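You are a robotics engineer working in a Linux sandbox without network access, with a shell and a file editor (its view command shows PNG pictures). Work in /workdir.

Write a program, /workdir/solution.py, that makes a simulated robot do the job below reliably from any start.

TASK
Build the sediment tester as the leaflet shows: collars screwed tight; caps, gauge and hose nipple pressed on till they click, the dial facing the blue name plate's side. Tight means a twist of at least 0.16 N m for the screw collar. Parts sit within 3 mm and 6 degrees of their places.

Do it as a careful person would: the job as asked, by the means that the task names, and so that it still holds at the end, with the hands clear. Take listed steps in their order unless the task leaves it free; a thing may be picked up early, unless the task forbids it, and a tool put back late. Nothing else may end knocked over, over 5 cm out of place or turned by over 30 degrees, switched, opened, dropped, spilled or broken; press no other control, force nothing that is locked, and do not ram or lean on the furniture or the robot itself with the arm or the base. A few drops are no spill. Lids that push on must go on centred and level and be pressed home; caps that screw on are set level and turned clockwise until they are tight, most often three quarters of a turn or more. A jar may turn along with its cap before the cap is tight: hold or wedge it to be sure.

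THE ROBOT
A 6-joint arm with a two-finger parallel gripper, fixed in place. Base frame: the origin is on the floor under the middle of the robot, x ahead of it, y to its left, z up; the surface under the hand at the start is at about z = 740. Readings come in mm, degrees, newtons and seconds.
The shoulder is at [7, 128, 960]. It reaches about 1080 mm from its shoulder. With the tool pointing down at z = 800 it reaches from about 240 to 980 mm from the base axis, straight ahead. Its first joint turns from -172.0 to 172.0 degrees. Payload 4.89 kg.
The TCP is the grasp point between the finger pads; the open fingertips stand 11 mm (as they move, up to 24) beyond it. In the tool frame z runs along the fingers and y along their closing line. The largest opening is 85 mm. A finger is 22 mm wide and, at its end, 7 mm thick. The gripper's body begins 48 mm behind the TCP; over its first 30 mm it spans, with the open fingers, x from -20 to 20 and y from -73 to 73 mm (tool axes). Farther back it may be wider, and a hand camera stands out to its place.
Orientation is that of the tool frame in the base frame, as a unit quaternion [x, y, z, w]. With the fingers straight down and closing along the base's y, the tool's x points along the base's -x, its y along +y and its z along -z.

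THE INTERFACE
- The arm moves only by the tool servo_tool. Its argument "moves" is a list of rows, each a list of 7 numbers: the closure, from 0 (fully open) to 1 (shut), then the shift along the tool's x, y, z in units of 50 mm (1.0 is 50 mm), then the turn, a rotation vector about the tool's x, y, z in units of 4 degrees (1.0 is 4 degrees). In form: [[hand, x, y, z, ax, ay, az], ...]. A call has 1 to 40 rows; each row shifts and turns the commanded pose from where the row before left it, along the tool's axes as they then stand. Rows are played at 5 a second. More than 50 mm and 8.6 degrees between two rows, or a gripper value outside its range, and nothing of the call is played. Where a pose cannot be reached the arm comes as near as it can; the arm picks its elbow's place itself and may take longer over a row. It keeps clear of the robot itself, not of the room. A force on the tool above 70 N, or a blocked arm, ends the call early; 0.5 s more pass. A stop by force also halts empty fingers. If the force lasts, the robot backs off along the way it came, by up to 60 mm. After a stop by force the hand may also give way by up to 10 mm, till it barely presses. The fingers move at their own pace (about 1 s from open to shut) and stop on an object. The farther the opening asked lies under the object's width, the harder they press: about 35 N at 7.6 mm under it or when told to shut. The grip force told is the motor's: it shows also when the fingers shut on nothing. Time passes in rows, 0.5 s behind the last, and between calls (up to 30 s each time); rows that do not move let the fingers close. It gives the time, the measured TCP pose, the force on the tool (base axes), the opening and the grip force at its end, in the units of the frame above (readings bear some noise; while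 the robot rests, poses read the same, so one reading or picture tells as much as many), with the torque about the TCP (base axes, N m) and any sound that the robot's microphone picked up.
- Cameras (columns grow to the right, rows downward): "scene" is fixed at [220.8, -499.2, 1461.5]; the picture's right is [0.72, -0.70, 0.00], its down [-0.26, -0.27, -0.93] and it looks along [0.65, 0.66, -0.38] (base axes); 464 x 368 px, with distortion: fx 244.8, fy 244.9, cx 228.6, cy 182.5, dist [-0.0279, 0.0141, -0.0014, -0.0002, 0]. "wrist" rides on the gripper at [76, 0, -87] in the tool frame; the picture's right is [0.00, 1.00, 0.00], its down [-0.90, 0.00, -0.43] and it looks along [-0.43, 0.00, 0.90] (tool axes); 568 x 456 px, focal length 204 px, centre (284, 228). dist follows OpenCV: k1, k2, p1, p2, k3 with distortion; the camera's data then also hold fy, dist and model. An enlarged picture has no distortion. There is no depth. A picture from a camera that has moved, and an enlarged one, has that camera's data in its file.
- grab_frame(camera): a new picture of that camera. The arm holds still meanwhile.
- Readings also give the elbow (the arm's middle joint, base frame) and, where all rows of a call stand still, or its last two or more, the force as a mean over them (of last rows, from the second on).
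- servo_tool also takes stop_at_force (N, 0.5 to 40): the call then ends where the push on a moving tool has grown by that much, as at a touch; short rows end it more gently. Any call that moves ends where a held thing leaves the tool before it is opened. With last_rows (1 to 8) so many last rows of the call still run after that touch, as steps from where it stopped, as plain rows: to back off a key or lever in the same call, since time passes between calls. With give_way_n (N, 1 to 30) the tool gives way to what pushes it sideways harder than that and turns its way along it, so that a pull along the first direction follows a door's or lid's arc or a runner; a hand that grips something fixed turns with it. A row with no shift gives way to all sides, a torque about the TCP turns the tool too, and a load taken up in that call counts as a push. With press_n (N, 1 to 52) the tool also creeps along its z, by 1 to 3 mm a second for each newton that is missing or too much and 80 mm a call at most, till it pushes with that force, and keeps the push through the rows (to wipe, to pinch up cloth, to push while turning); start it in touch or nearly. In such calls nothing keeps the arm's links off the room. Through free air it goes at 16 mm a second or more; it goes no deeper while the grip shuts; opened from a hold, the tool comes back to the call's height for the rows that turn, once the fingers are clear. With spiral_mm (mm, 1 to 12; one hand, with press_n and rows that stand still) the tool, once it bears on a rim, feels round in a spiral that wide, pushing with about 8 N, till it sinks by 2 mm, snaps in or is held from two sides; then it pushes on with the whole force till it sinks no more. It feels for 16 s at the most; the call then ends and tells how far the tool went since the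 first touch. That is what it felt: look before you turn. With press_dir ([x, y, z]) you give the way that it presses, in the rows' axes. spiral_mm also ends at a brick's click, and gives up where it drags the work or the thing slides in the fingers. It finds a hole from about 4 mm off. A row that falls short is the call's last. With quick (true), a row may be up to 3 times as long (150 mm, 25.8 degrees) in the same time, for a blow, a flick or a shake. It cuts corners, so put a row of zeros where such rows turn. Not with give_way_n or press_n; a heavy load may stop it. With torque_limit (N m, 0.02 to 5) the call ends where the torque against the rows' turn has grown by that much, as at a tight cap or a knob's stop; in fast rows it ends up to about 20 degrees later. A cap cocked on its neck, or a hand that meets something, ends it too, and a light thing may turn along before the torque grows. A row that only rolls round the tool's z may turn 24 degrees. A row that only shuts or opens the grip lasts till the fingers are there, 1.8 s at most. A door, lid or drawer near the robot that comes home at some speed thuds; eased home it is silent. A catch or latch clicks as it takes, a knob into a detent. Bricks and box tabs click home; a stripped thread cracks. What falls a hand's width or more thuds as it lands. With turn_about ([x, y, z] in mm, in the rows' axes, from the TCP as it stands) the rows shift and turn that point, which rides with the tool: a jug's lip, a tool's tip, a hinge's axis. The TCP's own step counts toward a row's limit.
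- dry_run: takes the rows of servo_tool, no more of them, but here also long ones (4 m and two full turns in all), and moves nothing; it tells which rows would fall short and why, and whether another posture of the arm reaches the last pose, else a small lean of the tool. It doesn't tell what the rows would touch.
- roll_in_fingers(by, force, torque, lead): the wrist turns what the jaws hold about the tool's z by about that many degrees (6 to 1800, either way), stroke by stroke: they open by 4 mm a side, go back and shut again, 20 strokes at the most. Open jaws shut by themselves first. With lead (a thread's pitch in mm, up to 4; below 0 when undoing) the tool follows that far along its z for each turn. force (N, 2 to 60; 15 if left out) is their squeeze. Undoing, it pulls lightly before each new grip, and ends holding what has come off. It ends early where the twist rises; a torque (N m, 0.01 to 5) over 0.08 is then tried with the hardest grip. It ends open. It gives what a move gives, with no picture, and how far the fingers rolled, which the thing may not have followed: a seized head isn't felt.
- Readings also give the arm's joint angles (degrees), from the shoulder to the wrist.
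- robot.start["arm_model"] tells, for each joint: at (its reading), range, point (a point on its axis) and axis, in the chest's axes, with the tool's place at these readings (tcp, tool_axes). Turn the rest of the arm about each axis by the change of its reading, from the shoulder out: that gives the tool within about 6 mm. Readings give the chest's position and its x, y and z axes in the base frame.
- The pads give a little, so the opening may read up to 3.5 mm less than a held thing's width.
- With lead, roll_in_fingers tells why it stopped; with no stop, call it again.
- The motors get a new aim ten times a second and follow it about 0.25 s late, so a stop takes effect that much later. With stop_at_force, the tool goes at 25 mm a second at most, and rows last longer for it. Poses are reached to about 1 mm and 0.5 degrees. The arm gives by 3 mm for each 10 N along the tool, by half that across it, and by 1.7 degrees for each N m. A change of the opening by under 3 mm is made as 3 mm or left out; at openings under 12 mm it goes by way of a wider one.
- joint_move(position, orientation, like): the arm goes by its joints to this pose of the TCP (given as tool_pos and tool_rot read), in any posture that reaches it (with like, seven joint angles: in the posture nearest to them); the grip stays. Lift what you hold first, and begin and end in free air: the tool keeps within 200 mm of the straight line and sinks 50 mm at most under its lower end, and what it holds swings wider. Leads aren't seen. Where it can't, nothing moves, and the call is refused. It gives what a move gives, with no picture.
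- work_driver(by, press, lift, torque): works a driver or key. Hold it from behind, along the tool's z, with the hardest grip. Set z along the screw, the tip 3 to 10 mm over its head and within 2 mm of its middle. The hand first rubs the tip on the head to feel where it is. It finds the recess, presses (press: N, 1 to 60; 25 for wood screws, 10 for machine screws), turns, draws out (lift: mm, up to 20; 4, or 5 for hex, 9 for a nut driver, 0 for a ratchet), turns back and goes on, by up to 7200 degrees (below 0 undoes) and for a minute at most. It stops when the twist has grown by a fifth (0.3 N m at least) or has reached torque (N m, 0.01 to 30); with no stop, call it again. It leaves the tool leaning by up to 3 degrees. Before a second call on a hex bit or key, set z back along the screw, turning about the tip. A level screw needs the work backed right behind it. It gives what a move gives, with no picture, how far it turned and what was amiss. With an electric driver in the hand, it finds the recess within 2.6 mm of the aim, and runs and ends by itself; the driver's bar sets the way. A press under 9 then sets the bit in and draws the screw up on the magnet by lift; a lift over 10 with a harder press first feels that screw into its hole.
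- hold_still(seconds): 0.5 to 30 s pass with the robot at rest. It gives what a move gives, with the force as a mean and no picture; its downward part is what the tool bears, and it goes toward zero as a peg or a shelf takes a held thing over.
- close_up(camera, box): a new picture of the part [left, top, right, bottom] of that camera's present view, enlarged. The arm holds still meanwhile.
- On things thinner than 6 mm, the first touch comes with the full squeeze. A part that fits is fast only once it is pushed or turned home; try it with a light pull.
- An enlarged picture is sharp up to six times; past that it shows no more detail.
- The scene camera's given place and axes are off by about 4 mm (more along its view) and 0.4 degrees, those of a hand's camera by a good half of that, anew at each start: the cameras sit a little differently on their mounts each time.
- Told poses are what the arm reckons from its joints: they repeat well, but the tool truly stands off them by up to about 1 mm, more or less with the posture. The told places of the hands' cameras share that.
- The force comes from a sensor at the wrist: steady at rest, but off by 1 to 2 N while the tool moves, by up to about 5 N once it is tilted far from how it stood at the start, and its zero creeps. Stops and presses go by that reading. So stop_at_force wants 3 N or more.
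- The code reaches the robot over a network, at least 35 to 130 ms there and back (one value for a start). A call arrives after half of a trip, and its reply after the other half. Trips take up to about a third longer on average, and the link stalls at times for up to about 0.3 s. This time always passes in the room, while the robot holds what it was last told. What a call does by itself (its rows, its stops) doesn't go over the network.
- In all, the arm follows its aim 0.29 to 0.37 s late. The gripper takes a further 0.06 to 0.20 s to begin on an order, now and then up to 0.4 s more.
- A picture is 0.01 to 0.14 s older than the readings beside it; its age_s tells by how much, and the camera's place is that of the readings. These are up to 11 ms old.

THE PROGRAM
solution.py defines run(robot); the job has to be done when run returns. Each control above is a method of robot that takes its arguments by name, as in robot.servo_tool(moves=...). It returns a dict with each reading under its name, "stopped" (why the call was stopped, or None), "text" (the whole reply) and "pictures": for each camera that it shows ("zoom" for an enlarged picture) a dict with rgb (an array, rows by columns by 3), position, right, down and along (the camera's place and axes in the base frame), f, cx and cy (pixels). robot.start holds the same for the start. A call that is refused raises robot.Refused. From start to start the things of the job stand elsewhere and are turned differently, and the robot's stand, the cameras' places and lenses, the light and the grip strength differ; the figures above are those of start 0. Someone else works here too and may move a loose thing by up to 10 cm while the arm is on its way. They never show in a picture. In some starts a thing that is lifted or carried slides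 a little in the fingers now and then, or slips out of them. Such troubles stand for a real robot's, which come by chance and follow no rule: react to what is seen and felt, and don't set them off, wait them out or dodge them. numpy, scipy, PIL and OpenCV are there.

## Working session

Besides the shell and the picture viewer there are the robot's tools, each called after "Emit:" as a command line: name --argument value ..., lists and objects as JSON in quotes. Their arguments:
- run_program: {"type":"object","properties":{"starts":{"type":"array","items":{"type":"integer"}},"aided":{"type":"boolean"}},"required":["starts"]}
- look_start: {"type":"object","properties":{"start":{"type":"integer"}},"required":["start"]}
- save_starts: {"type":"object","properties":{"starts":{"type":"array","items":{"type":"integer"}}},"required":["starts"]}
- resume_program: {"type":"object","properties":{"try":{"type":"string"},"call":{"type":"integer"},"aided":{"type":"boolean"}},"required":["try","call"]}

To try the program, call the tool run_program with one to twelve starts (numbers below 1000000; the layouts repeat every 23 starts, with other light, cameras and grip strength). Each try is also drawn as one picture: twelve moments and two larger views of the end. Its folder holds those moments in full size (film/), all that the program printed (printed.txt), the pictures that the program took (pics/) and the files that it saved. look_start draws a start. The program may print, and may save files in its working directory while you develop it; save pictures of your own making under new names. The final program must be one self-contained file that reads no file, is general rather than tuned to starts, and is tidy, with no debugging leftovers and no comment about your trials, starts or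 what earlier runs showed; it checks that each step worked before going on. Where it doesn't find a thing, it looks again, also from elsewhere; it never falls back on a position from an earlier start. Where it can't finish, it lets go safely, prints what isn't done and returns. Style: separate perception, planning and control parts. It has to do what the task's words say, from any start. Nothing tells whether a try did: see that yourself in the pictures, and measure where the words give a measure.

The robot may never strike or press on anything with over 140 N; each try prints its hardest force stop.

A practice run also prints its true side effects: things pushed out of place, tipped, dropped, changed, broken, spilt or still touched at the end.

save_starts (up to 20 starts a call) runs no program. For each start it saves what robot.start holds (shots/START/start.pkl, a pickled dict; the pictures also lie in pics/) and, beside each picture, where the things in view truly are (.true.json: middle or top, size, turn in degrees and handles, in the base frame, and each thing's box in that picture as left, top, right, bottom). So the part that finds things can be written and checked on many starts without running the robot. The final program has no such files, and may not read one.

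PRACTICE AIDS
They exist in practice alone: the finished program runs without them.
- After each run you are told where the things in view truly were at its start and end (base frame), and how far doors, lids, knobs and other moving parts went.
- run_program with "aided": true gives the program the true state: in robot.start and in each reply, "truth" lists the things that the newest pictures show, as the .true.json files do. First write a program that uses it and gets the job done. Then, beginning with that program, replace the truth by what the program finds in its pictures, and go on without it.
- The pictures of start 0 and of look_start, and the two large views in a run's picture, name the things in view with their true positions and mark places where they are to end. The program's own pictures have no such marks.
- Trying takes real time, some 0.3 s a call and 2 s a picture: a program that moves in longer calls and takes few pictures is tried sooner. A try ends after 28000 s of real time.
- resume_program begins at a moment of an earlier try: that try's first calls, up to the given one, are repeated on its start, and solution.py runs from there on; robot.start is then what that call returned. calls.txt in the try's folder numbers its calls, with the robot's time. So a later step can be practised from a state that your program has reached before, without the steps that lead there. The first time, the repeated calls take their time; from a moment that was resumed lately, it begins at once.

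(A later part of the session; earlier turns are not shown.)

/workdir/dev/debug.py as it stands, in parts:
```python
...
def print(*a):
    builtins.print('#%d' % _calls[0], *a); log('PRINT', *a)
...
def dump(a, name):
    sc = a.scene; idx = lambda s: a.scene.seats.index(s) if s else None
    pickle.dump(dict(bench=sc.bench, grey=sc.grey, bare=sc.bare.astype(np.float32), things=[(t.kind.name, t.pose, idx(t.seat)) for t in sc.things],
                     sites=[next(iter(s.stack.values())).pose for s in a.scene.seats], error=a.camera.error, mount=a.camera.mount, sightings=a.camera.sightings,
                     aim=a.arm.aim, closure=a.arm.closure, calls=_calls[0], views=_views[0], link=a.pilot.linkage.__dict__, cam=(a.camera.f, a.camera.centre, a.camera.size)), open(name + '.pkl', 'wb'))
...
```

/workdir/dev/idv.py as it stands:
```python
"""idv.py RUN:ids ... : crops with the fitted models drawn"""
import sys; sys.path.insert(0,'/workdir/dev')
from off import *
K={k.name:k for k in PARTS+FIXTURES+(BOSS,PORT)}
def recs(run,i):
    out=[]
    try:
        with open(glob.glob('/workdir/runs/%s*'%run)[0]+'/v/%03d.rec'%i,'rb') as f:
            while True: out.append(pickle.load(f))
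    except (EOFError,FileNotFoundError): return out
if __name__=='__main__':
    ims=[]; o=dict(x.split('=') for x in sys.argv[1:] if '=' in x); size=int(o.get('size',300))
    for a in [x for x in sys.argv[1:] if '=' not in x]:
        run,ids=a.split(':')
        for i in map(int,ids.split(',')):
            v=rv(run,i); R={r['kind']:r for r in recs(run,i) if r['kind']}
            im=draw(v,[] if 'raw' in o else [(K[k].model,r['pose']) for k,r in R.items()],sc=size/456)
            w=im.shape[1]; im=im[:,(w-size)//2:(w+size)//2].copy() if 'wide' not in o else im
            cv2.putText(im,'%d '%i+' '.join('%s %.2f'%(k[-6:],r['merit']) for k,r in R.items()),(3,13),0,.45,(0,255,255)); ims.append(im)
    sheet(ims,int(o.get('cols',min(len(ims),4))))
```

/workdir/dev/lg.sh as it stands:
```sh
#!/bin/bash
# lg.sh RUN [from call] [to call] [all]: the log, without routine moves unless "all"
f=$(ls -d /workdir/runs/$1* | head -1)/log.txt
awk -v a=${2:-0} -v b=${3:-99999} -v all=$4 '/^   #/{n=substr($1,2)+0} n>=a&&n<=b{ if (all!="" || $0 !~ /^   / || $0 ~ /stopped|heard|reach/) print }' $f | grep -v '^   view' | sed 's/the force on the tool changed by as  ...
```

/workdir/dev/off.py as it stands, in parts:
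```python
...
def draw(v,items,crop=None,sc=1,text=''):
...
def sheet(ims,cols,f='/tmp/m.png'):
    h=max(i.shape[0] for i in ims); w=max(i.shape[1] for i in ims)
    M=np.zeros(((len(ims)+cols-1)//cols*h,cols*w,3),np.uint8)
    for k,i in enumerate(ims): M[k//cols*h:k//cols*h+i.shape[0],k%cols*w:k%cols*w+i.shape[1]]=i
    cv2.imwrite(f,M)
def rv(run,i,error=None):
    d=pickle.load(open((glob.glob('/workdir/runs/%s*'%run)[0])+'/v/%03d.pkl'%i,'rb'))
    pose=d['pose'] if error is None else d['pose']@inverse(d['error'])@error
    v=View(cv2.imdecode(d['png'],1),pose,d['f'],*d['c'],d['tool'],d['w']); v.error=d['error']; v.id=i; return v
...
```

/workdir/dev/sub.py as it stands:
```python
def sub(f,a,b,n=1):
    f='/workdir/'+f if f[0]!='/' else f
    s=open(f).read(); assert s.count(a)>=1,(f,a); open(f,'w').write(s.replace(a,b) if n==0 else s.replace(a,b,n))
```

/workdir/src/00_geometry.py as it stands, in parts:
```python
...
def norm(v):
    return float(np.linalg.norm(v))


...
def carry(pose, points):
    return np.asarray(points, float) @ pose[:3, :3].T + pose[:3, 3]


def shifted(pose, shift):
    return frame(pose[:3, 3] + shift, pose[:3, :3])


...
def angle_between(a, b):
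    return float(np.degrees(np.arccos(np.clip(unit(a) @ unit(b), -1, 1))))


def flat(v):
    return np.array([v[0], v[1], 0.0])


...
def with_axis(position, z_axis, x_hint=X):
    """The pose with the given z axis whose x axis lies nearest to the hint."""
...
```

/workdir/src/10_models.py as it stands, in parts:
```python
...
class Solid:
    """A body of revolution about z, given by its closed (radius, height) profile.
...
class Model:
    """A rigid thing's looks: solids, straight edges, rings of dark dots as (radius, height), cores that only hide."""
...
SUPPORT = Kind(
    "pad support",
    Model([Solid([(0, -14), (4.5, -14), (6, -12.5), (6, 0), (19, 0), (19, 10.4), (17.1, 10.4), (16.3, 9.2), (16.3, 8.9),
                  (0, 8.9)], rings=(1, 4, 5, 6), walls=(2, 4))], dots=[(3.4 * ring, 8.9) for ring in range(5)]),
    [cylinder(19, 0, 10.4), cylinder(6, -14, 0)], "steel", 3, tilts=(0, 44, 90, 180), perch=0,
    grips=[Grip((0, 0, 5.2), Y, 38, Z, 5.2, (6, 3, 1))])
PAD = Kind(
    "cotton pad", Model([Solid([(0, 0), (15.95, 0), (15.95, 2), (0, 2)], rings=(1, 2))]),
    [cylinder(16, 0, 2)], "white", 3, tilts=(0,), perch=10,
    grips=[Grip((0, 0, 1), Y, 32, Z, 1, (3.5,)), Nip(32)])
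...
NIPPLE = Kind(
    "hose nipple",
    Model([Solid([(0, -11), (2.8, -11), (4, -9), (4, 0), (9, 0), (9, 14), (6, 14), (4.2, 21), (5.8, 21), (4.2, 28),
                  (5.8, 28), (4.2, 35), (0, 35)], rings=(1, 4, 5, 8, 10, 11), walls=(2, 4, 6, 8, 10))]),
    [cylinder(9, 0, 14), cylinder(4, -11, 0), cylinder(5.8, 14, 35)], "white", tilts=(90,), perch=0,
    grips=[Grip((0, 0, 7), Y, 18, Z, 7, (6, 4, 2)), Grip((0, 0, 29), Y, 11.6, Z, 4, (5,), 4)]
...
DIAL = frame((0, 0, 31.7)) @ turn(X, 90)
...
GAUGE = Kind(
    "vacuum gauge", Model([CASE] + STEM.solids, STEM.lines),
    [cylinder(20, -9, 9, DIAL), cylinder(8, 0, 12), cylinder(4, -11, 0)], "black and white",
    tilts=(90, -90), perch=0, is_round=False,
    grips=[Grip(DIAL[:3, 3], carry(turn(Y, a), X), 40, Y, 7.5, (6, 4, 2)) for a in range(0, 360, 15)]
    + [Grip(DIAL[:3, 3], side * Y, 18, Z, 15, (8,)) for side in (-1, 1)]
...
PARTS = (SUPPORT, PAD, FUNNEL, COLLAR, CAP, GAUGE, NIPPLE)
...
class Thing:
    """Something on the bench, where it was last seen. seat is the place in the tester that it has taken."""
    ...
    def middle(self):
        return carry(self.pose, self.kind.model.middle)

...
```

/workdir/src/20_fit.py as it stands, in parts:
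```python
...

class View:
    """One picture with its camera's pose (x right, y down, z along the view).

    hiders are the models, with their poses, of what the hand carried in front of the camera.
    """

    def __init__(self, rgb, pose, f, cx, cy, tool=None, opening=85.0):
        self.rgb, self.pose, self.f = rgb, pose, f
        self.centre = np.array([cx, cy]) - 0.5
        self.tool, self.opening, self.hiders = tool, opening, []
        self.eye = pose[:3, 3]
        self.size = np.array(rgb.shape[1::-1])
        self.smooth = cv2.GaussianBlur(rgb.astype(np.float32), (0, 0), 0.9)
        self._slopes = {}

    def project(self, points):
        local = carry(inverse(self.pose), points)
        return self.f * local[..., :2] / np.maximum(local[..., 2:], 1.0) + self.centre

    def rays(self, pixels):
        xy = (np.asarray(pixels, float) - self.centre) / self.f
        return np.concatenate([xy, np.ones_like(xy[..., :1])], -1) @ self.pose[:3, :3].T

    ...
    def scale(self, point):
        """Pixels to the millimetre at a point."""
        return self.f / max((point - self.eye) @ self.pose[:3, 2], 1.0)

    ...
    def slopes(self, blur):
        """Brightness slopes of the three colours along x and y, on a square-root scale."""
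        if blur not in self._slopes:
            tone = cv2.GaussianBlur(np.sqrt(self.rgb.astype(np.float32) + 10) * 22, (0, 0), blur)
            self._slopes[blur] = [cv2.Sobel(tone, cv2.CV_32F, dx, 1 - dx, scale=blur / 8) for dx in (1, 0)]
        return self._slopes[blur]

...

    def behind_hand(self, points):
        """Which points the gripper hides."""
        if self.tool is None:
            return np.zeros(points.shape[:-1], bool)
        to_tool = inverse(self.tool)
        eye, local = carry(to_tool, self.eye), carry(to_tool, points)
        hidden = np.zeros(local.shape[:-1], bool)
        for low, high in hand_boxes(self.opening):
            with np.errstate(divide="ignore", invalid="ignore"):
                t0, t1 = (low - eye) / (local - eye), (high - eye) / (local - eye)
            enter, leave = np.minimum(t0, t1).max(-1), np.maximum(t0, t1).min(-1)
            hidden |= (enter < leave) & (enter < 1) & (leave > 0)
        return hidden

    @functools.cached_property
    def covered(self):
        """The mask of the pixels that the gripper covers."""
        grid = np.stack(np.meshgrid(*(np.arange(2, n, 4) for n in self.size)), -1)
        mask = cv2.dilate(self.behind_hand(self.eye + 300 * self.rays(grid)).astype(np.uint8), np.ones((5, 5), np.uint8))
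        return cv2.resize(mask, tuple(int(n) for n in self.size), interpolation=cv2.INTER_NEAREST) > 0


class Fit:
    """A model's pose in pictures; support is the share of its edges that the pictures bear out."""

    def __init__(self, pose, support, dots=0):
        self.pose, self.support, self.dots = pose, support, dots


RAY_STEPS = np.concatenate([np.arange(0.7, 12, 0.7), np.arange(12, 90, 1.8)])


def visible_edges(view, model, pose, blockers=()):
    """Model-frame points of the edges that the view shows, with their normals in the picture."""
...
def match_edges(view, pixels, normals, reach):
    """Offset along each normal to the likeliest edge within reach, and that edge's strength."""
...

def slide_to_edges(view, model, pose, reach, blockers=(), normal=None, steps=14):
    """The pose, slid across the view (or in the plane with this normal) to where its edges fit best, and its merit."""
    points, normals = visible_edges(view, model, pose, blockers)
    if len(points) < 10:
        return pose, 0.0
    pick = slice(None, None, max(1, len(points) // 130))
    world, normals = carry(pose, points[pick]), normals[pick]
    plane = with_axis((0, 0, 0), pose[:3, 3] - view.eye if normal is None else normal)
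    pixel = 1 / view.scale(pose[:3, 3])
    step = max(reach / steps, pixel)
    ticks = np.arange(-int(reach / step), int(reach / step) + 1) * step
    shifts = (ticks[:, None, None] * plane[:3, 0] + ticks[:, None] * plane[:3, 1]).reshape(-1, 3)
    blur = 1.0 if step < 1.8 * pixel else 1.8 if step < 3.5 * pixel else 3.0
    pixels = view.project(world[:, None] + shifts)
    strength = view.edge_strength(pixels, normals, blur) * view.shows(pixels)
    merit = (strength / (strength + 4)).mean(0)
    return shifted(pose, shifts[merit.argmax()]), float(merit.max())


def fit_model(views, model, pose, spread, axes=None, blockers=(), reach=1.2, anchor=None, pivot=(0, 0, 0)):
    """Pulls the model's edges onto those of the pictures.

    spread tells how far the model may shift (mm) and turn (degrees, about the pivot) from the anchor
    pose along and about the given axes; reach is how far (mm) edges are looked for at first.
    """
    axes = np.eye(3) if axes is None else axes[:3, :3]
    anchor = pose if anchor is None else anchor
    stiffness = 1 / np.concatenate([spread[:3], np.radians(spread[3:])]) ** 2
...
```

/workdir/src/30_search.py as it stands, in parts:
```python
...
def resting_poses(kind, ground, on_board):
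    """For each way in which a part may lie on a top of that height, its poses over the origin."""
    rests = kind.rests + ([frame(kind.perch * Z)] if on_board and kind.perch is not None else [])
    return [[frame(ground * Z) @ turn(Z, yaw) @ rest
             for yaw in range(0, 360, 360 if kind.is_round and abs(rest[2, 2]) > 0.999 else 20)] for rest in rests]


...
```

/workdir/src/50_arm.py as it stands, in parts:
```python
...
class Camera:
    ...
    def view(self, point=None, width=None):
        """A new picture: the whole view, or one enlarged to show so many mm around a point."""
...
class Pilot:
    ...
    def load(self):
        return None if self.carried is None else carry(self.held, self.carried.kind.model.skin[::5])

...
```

View /tmp/m.png

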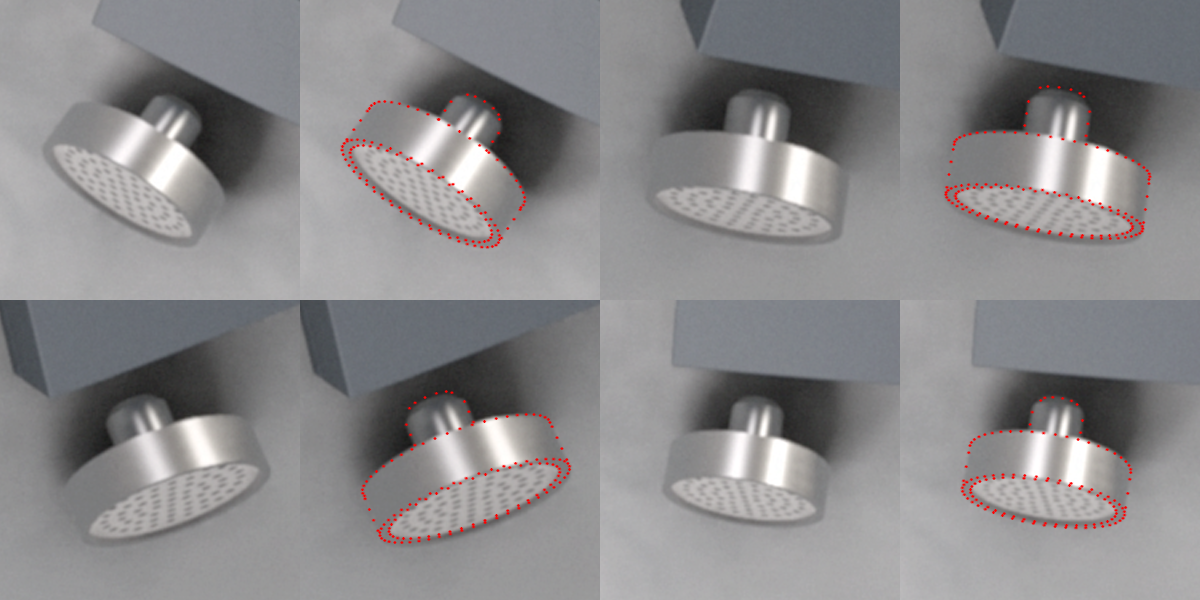

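```bash
cd /workdir && cp -r src /tmp/src_041 && cat > /tmp/e.py <<'E'
import sys; sys.path.insert(0,'/workdir/dev')
from sub import sub
sub('src/20_fit.py','''        self._slopes = {}
''','''        self._slopes, self._edge_maps = {}, {}
''')
sub('src/20_fit.py','''    def behind_hand(self, points):''','''    @functools.cached_property
    def crisp(self):
        """The strength of each pixel's edge, less the slopes of soft shadows, and twice its normal's angle."""
        fine, soft = (np.sqrt(sum(g ** 2 for g in self.slopes(blur)).mean(2)) / blur for blur in (1.0, 3.0))
        gx, gy = self.slopes(1.0)
        return np.maximum(fine - soft, 0), np.arctan2((2 * gx * gy).sum(2), (gx ** 2 - gy ** 2).sum(2))

    def edge_maps(self, play):
        """For each of a fan of normals, how clear an edge lies within play pixels of each pixel, from 0 to 1."""
        if play not in self._edge_maps:
            strength, angle = self.crisp
            disc, maps = cv2.getStructuringElement(cv2.MORPH_ELLIPSE, (2 * play + 1,) * 2), []
            for way in np.arange(FAN) * 2 * np.pi / FAN:
                edges = strength / (strength + 1.5) * np.maximum(np.cos(angle - way), 0) ** 2
                maps.append(cv2.GaussianBlur(cv2.dilate(edges.astype(np.float32), disc), (0, 0), 0.6 + 0.5 * play))
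            self._edge_maps[play] = np.pad(np.array(maps)[:, 1:-1, 1:-1], ((0, 0), (1, 1), (1, 1)))
        return self._edge_maps[play]

    def behind_hand(self, points):''')
sub('src/20_fit.py','''class View:''','''FAN = 12


class View:''')
s=open('/workdir/src/20_fit.py').read()
a=s.index('def slide_to_edges'); b=s.index('def fit_model')
s=s[:a]+'''def best_shift(view, model, pose, shifts, step, blockers=()):
    """The pose, moved by that one of the shifts (step mm apart) at which its edges fit best, and its merit."""
    points, normals = visible_edges(view, model, pose, blockers)
    if len(points) < 10:
        return pose, 0.0
    pick = slice(None, None, max(1, len(points) // 130))
    ways = np.round(np.arctan2(normals[pick, 1], normals[pick, 0]) * FAN / np.pi).astype(int) % FAN
    weights = 1 / np.sqrt(np.bincount(ways)[ways] + 2)
    pixels = np.clip(view.project(carry(pose, points[pick])[:, None] + shifts) + 0.5, 0, view.size - 1).astype(int)
    maps = view.edge_maps(min(int(0.5 * step * view.scale(pose[:3, 3])), 4))
    merit = weights @ maps[ways[:, None], pixels[..., 1], pixels[..., 0]] / weights.sum()
    return shifted(pose, shifts[merit.argmax()]), float(merit.max())


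def slide_to_edges(view, model, pose, reach, blockers=(), normal=None, steps=14):
    """The pose, slid across the view (or in the plane with this normal) to where its edges fit best, and its merit."""
    plane = with_axis((0, 0, 0), pose[:3, 3] - view.eye if normal is None else normal)
    step = max(reach / steps, 1 / view.scale(pose[:3, 3]))
    ticks = np.arange(-int(reach / step), int(reach / step) + 1) * step
    shifts = (ticks[:, None, None] * plane[:3, 0] + ticks[:, None] * plane[:3, 1]).reshape(-1, 3)
    return best_shift(view, model, pose, shifts, step, blockers)


'''+s[b:]
open('/workdir/src/20_fit.py','w').write(s)
E
python3 /tmp/e.py; cat > dev/bench_truth.py <<'E'
"""true poses (best fits over all records of a run) for the benchmark's rays"""
import sys; sys.path.insert(0,'/workdir/dev')
from idv import *
F=pickle.load(open('/workdir/bench/feat.pkl','rb')); B=pickle.load(open('/workdir/bench/ident.pkl','rb'))
def score(f): return (f['room'] and not f['away'])*(.4*f['edge']+.3*f['dirs']+.3*f['sec']+.005*f['rings']*(f['kind']=='pad support'))
T={}
for fs,b in zip(F,B):
    for f in fs:
        t=Thing(K[f['kind']],f['pose'])
        ok=f['label']==2 if t.kind in (PAD,SUPPORT) else abs(t.middle[2]-749)<3 and f['inner']<.7 and (t.kind is GAUGE or f['g']>1.1)
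        if ok and score(f)>.4: T.setdefault(b['run'],[]).append((score(f),t))
for run in T:
    keep=[]
    for s,t in sorted(T[run],key=lambda x:-x[0]):
        if all(norm(t.middle-k.middle)>25 for k in keep) and sum(k.kind is t.kind for k in keep)<t.kind.count: keep.append(t)
    T[run]=keep; print(run,len(keep),[(k.kind.name[-5:],int(k.tilt)) for k in keep])
out=[]
for b in B:
    eye,way=b['r']['ray']; miss=lambda t:norm(flat(eye+way*(t.middle[2]-eye[2])/way[2]-t.middle))
    known=[Thing(K[n],p) for n,p in b['r']['near']]
    c=[t for t in T[b['run']] if miss(t)<27 and all(norm(k.middle-t.middle)>15 for k in known if k.kind in PARTS)]
    t=min(c,key=miss) if c else None
    out.append(dict(run=b['run'],i=b['i'],r=b['r'],true=t and (t.kind.name,t.pose),all=[(t.kind.name,t.pose) for t in T[b['run']]]))
pickle.dump(out,open('/workdir/bench/rays.pkl','wb')); print(sum(o['true'] is not None for o in out),len(out))
E
python3 dev/bench_truth.py; cat > /tmp/b.py <<'E'
import sys,time; sys.path.insert(0,'/workdir/dev')
from idv import *
from multiprocessing import Pool
cv2.setNumThreads(1)
def work(o):
    v=rv(o['run'],o['i']); r=o['r']; t=Thing(K[o['true'][0]],o['true'][1]); eye,way=r['ray']; kind=t.kind; t0=time.time()
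    rest=min((ps for g,b in r['grounds'] for ps in resting_poses(kind,g,b)),key=lambda ps:abs(ps[0][2,3]-t.pose[2,3])+angle_between(ps[0][2,:3],t.pose[2,:3]))
    g=[]
    for pose in rest:
        m=carry(pose,kind.model.middle); pose=shifted(pose,eye+way*(m[2]-eye[2])/way[2]-m)
        g.append(slide_to_edges(v,kind.model,pose,27,normal=Z))
    g.sort(key=lambda x:-x[1]); c=DIAL[:3,3] if kind is GAUGE else kind.model.middle
    ok=[norm(carry(p,c)-carry(t.pose,c))<4 and (kind is GAUGE or angle_between(p[:3,2],t.pose[:3,2])<22) for p,_ in g]
    return o['run'][-1],o['i'],kind.name,int(t.tilt),ok.index(True) if any(ok) else -1,round(g[0][1],2),time.time()-t0
B=[o for o in pickle.load(open('/workdir/bench/rays.pkl','rb')) if o['true']]
with Pool(2) as p: R=p.map(work,B)
print([r[:6] for r in R if r[4]!=0],sum(r[-1] for r in R))
E
export OMP_NUM_THREADS=1 OPENBLAS_NUM_THREADS=1; python3 /tmp/b.py
```

```text
041_start1 8 [('pport', 44), ('pport', 0), ('n pad', 0), ('n pad', 0), ('pport', 44), ('n pad', 0), ('gauge', 86), ('ipple', 89)]
041_start2 8 [('pport', 0), ('pport', 0), ('n pad', 0), ('n pad', 0), ('pport', 44), ('n pad', 0), ('gauge', 89), ('ipple', 88)]
041_start3 8 [('pport', 0), ('n pad', 0), ('n pad', 0), ('pport', 0), ('n pad', 0), ('pport', 0), ('gauge', 88), ('ipple', 90)]
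041_start4 8 [('pport', 0), ('pport', 0), ('n pad', 0), ('n pad', 0), ('pport', 44), ('n pad', 0), ('gauge', 92), ('ipple', 92)]
041_start5 8 [('pport', 0), ('n pad', 0), ('n pad', 0), ('pport', 0), ('n pad', 0), ('pport', 44), ('gauge', 91), ('ipple', 88)]
041_start6 8 [('pport', 0), ('pport', 0), ('pport', 44), ('n pad', 0), ('n pad', 0), ('n pad', 0), ('gauge', 90), ('ipple', 90)]
041_start7 8 [('pport', 0), ('pport', 0), ('pport', 0), ('n pad', 0), ('n pad', 0), ('n pad', 0), ('ipple', 88), ('gauge', 88)]
041_start8 8 [('pport', 0), ('pport', 0), ('n pad', 0), ('n pad', 0), ('n pad', 0), ('pport', 0), ('gauge', 87), ('ipple', 89)]
124 323
[('1', 8, 'pad support', 44, 1, 0.59), ('1', 11, 'cotton pad', 0, -1, 0.84), ('4', 41, 'pad support', 44, 4, 0.58), ('8', 26, 'pad support', 0, -1, 0.66)] 15.668096780776978
```

```bash
cd /workdir
for s in 1 2 3 4 5 6 7 8; do awk '/^SEAT/{k=$4} /^PLAN/{p=($0~/ park /)?"park":""} /^LOWER/{gsub(/[][]/," "); print k p, $2, $5}' runs/041_start$s/log.txt; done | sort | awk '{a[$1" "$2]=a[$1" "$2]" "sprintf("%.1f",$3)} END{for(k in a)print k":"a[k]}' | sort | cut -c1-260; dev/lg.sh 041_start4 480 700 | head -60 | cut -c1-170
```

```text
cap False: 5.7 7.4 7.7
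cap True: 0.7 0.8 0.8 0.9 0.9 1.1 1.2 1.3 1.3 1.4 1.5 1.8 2.0 2.5 2.7
collar False: 26.2 26.3 26.3 26.3 26.4 26.5 26.5 26.5 26.6 26.6 26.6 26.6 26.6 26.7 26.7 26.7 26.7 26.7 26.8 26.8 26.9 27.0 27.0 27.2 27.2 27.2 27.2 27.2 27.2 27.2 27.2 27.2 27.3 27.4 27.5 27.5 27.6 27.6 27.7 27.8 27.9 27.9 28.0 28.0 28.1 28.2 28.2 29.7
collar True: -0.0 -0.2 -0.3 -0.4 -0.4 -0.6 -0.7 -0.7 -0.8 -0.9 -0.9 -1.1 -1.4 0.1 0.1 0.2 0.3
funnel True: 0.0 0.6 0.6 0.7 0.8 0.8 0.9 0.9 1.0 1.0 1.1 1.1 1.1 1.4 1.7 1.8 2.3 2.7
gauge True: 0.9 1.2
gaugepark True: -0.8 0.1 0.2 0.9
nipplepark True: -2.5 -2.9 -3.0 -3.2 -3.3 -3.4 -3.5
pad True: -1.6 -1.7 -1.7 -1.7 -1.9 -1.9 -1.9 -2.1 -2.1 -2.1 -2.2 -2.3 -2.4 -2.6 -2.7 -2.7 -2.7 -2.8 -2.8 -2.9 -2.9
support True: -0.1 -0.1 -0.1 -0.3 -0.5 0.1 0.2 0.3 0.4 0.4 0.5 0.6 0.6 0.7 0.9 1.0 1.0 1.0 1.0 1.1 1.1 1.4 1.6 1.8
 #484 t937 [773.9 211.4 918.8] F [0.1 0.3 0.5] Tw -0.01 w 38.8 43.6 stopped in row 11: FORCE
LOWER True [0.06 -0.13 1.51] F [0.1 0.3 0.5]
STAND v112 dust cap [773.74 210.89 893.18] d [0.33 -0.14 -0.37] axis [-0.3 -0.2] yaw -29.6 m 0.79
 #490 t948 [774.3 211.1 928.1] F [-0.6 -0.5 2.5] Tw -0.00 w 0.0 33.6 heard: snap stopped in row 17: FORCE
 #492 t951 [772.7 210.6 928.2] F [-0.2 0. 0.2] Tw -0.01 w 0.0 33.7 stopped in row 10: FORCE
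STAND v113 dust cap [774.38 210.92 891.82] d [0.33 0.04 -0.39] axis [-0.4 -0.2] yaw -29.6 m 0.79
SEAT 15 vacuum gauge try 1 call 494 10:52:06 cpu 94
PLAN 9.5s vacuum gauge [812.6 -2.2 748.1] tilt 93 dir -152 park [-27. 22. 23.] [0.7 -0.7 -0.1] | lean 9 roll 6 open 45 c 3.6 | lean 7 roll 29 open 54 
SIGHT v114 vacuum gauge [812.5 -2.3 748.] tilt 89 dir -154 d [0.15 -0.59 -1.25] rot 3.8 m 0.65
HAND v115 vacuum gauge [-27.96 21.9 22.89] d [-0.64 -0.32 0.21] rot [-0.4 -0.3 0.8] m 0.69
 #505 t981 [658.5 56. 767.4] F [0. 0.4 0.] Tw 0.02 w 39.2 43.9 stopped in row 9: FORCE
LOWER True [0.17 -0.15 -0.83] F [0. 0.4 0.]
SEAT 15 vacuum gauge try 2 call 507 10:52:46 cpu 104
PLAN 0.4s vacuum gauge [676. 53.1 747.9] tilt 90 dir -170 seat [-22. 8. 33.] [0.8 -0.3 -0.5] | lean 30 roll -3 open 54 c 5.0 | lean 61 roll -30 open 4
SIGHT v116 vacuum gauge [676.4 53.4 748.3] tilt 91 dir -169 d [0.28 0.68 0.57] rot 1.2 m 0.71
STAND v117 port [526.67 210.5 797.49] d [0.12 -0.84 0.02] axis [0. -0.] yaw 0.2 m 0.65
HAND v118 vacuum gauge [-22.42 8. 33.44] d [-0.01 -0.11 -0.26] rot [-0.5 -0.6 -0.2] m 0.62
STAND v118 port [526.58 210.81 797.72] d [-0.09 0.32 0.23] axis [0. -0.1] yaw 0.2 m 0.64
 #526 t1017 [524.9 229.3 834.8] F [-1.6 3.1 1.5] Tw 0.05 w 39.5 44.0 stopped in row 13: FORCE
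LOWER True [0. 0.14 1.21] F [-1.6 3.1 1.5]
STAND v119 vacuum gauge [526.41 211. 798.06] d [-0.51 -0.12 0.01] axis [0.2 -0.7] yaw 0.1 m 0.68
 #541 t1045 [526.6 211.1 872.2] F [-0.4 0.3 1.6] Tw 0.01 w 0.0 35.7 heard: snap stopped in row 17: FORCE
 #543 t1049 [525.9 210.1 872.4] F [-0.1 0.1 -0.8] Tw 0.00 w 0.0 35.4 stopped in row 10: FORCE
STAND v121 vacuum gauge [525.73 211.12 797.48] d [-0.86 0.31 -0.24] axis [0.1 0.2] yaw 0.6 m 0.49
SEAT 16 hose nipple try 1 call 545 10:54:32 cpu 106
PLAN 2.1s hose nipple [754.4 -39.9 747.8] tilt 92 dir -8 park [7. -0. 22.] [-1. -0. 0.] | lean 2 roll -6 open 32 c 0.9 | lean 0 roll 160 open 32 c 4.3
SIGHT v122 hose nipple [754.2 -40.4 747.7] tilt 93 dir -8 d [-0.13 -0.53 0.15] rot 1.2 m 0.55
HAND v123 hose nipple [6.04 -0.36 25.46] d [-1.88 -0.49 2.89] rot [0. -2.9 -0.1] m 0.50
 #563 t1084 [676.4 27.6 770.4] F [-0.4 0. -0.4] Tw 0.02 w 17.8 43.5 stopped in row 11: FORCE
LOWER True [0.29 0.24 -2.49] F [-0.4 0. -0.4]
SEAT 16 hose nipple try 2 call 565 10:55:10 cpu 108
PLAN 1.8s hose nipple [671.7 27.2 745.2] tilt 90 dir -170 park [-7. -0. 22.] [1. -0. 0.] | lean 0 roll -20 open 32 c 1.2 | lean 0 roll -20 open 32 c 3
SIGHT v124 hose nipple [676.5 20. 745.2] tilt 90 dir -170 d [4.88 -7.25 -0.14] rot 0.4 m 0.64
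SEAT 16 hose nipple try 3 call 568 10:55:22 cpu 110
PLAN 1.9s hose nipple [676.5 20. 745.2] tilt 90 dir -170 park [-7. 0. 22.] [1. 0. -0.] | lean 0 roll -21 open 32 c 1.2 | lean 0 roll -20 open 32 c 3.8
SIGHT v125 hose nipple [676.3 20.2 745.1] tilt 90 dir -170 d [-0.27 0.31 -0.09] rot 0.4 m 0.61
HAND v126 hose nipple [-8.18 -0.39 21.89] d [-0.81 -0.79 -0.47] rot [-0. -1.1 0.2] m 0.48
 #580 t1117 [674.8 28.4 767.1] F [0.1 0.2 -0.7] Tw 0.01 w 17.5 43.8 stopped in row 10: FORCE
LOWER True [0.11 -0.13 -2.85] F [0.1 0.2 -0.7]
SEAT 16 hose nipple try 4 call 582 10:55:46 cpu 113
PLAN 1.8s hose nipple [670.9 27.3 745.1] tilt 90 dir -170 park [-7. 0. 22.] [1. 0. -0.] | lean 0 roll -20 open 32 c 1.2 | lean 0 roll -20 open 32 c 3.
SIGHT v127 hose nipple [670.1 26.5 745.1] tilt 90 dir -169 d [-0.75 -0.64 -0.07] rot 0.5 m 0.61
HAND v128 hose nipple [-7.92 -0.43 21.36] d [-0.63 -0.17 -0.46] rot [-0. -0.9 0.1] m 0.48
 #592 t1137 [675.2 28. 766.8] F [-0.2 0.3 -0.6] Tw 0.01 w 17.5 44.2 stopped in row 10: FORCE
LOWER True [0.14 0.19 -3.18] F [-0.2 0.3 -0.6]
SEAT 16 hose nipple try 5 call 594 10:56:05 cpu 115
PLAN 1.8s hose nipple [670.9 27. 745.3] tilt 90 dir -170 park [-7. -0. 22.] [1. -0. 0.] | lean 0 roll -20 open 32 c 1.2 | lean 0 roll -20 open 32 c 3.
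SIGHT v129 hose nipple [670.1 27.4 745.2] tilt 90 dir -170 d [-0.81 0.55 -0.14] rot 0.7 m 0.63
HAND v130 hose nipple [-7.05 -0.52 21.15] d [0.14 0.09 -0.42] rot [-0. -1.2 0.8] m 0.49
 #606 t1159 [676.2 28. 766.6] F [0.3 0. -0.2] Tw 0.01 w 17.8 43.8 stopped in row 11: FORCE
LOWER True [0.26 0.27 -3.44] F [0.3 0. -0.2]
SEAT 16 hose nipple try 6 call 608 10:56:28 cpu 117
PLAN 1.9s hose nipple [671. 26.6 745.3] tilt 90 dir -170 park [-7. 0. 22.] [1. 0. -0.] | lean 0 roll -20 open 32 c 1.2 | lean 0 roll -20 open 32 c 3.8
SIGHT v131 hose nipple [670.2 27. 745.2] tilt 90 dir -169 d [-0.85 0.45 -0.14] rot 0.4 m 0.60
HAND v132 hose nipple [-7.77 -0.34 21.02] d [-0.28 -1.29 -0.2] rot [0. -0.8 -0.] m 0.48
 #626 t1188 [675.3 29.3 766.7] F [0. 0.3 -0.5] Tw -0.01 w 17.5 43.8 stopped in row 12: FORCE
LOWER True [0.16 0.07 -3.53] F [0. 0.3 -0.5]
SEAT 16 hose nipple try 7 call 628 10:56:57 cpu 119
PLAN 1.8s hose nipple [670.9 28.1 745.6] tilt 90 dir -170 park [-7. 0. 22.] [1. 0. -0.] | lean 0 roll -20 open 32 c 1.1 | lean 0 roll -20 open 32 c 3.
SIGHT v133 hose nipple [670.2 27.9 745.5] tilt 90 dir -170 d [-0.76 -0.07 -0.16] rot 0.6 m 0.61
```

```bash
cd /workdir && cat > /tmp/b.py <<'E'
import sys; sys.path.insert(0,'/workdir/dev')
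from idv import *
run='041_start4'; ims=[]
for i in (122,123,126):
    v=rv(run,i); r=recs(run,i)[0]; p=r['pose']
    c=v.project(Thing(NIPPLE,p).middle); k=300/(32*v.scale(p[:3,3]))
    for it in ([],[(NIPPLE.model,p)]):
        im=draw(v,it,sc=k); im=np.pad(im,((300,300),(300,300),(0,0))); x,y=(c*k).astype(int)+300
        ims.append(im[y-260:y+260,x-200:x+200])
sheet(ims[::2]+ims[1::2],3)
E
python3 /tmp/b.py
```

```text
(no output)
```

View /tmp/m.png

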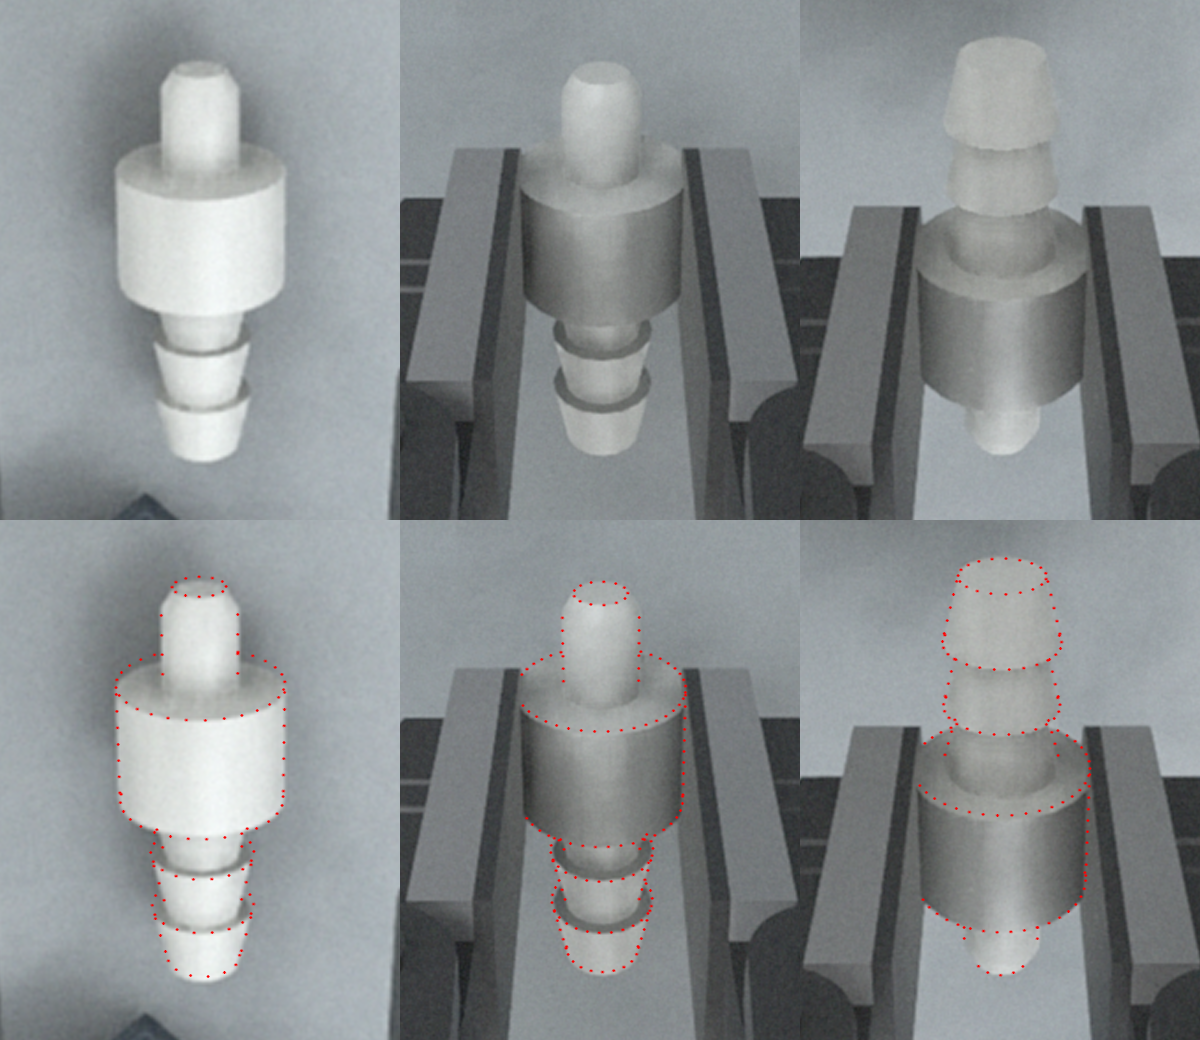

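```bash
cd /workdir && cat > /tmp/b.py <<'E'
import sys,re; sys.path.insert(0,'/workdir/dev')
from idv import *
V=[]
for run,ids in (('041_start4',(122,124,125,129,30)),('041_start7',(27,)),('041_start1',(47,)),('041_start2',(55,)),('041_start6',(51,)),('041_start3',(49,))):
    bench=pickle.load(open(f'/workdir/runs/{run}/s00.pkl','rb'))['bench']
    for i in ids:
        v=rv(run,i); p=[r for r in recs(run,i) if r['kind']=='hose nipple'][0]['pose']
        m=Thing(NIPPLE,p).middle; u=m-v.eye; m=v.eye+u*(bench+9-v.eye[2])/u[2]
        p=with_axis((0,0,0),flat(p[:3,2])); p=shifted(p,m-carry(p,NIPPLE.model.middle)); V.append([v,p])
def model(q):
    L,rt,ch,rs,R,H,rb,rn,p1,p2,p3,r0=q
    return Model([Solid([(0,-L),(rt,-L),(rs,-L+ch),(rs,0),(R,0),(R,H),(r0,H),(rn,p1),(rb,p1),(rn,p2),(rb,p2),(rn,p3),(0,p3)],rings=(1,4,5,8,10,11),walls=(2,4,6,8,10))])
q=np.array([11,2.8,2,4,9,14,5.8,4.2,21,28,35,6.])
S=np.array([8,8,.05,.05,.05,10])
def merit(m):
    t=0
    for v,p in V:
        pts,n=visible_edges(v,m,p); gap,st=match_edges(v,v.project(carry(p,pts)),n,3.)
        t+=np.mean(st/(st+2)*np.exp(-(gap/v.scale(p[:3,3])/.3)**2))
    return t/len(V)
for it in range(5):
    m=model(q)
    for x in V: x[1]=fit_model([x[0]],m,x[1],S,reach=1.5,pivot=m.middle).pose
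    best=merit(m)
    for k in range(len(q)):
        if k==2: continue
        for d in (.3,-.3,.1,-.1):
            r=q.copy(); r[k]+=d; s=merit(model(r))
            if s>best: best,q=s,r
    print(q.round(2),round(best,3))
E
export OMP_NUM_THREADS=1 OPENBLAS_NUM_THREADS=1; time python3 /tmp/b.py
```

```text
[10.6  2.4  2.   4.1  9.  14.   5.6  3.9 21.  28.  34.9  5.6] 0.531
[10.4  2.5  2.   4.1  9.  13.9  5.6  3.9 20.9 27.9 34.9  5.6] 0.561
[10.4  2.6  2.   4.1  9.  13.9  5.6  3.9 20.9 27.9 34.8  5.6] 0.568
[10.4  2.6  2.   4.1  9.  13.9  5.6  3.9 20.8 27.8 34.8  5.6] 0.569
[10.4  2.7  2.   4.   9.  13.8  5.6  4.  20.8 27.8 34.7  5.6] 0.572
real	0m4.456s
user	0m4.362s
sys	0m0.076s
```

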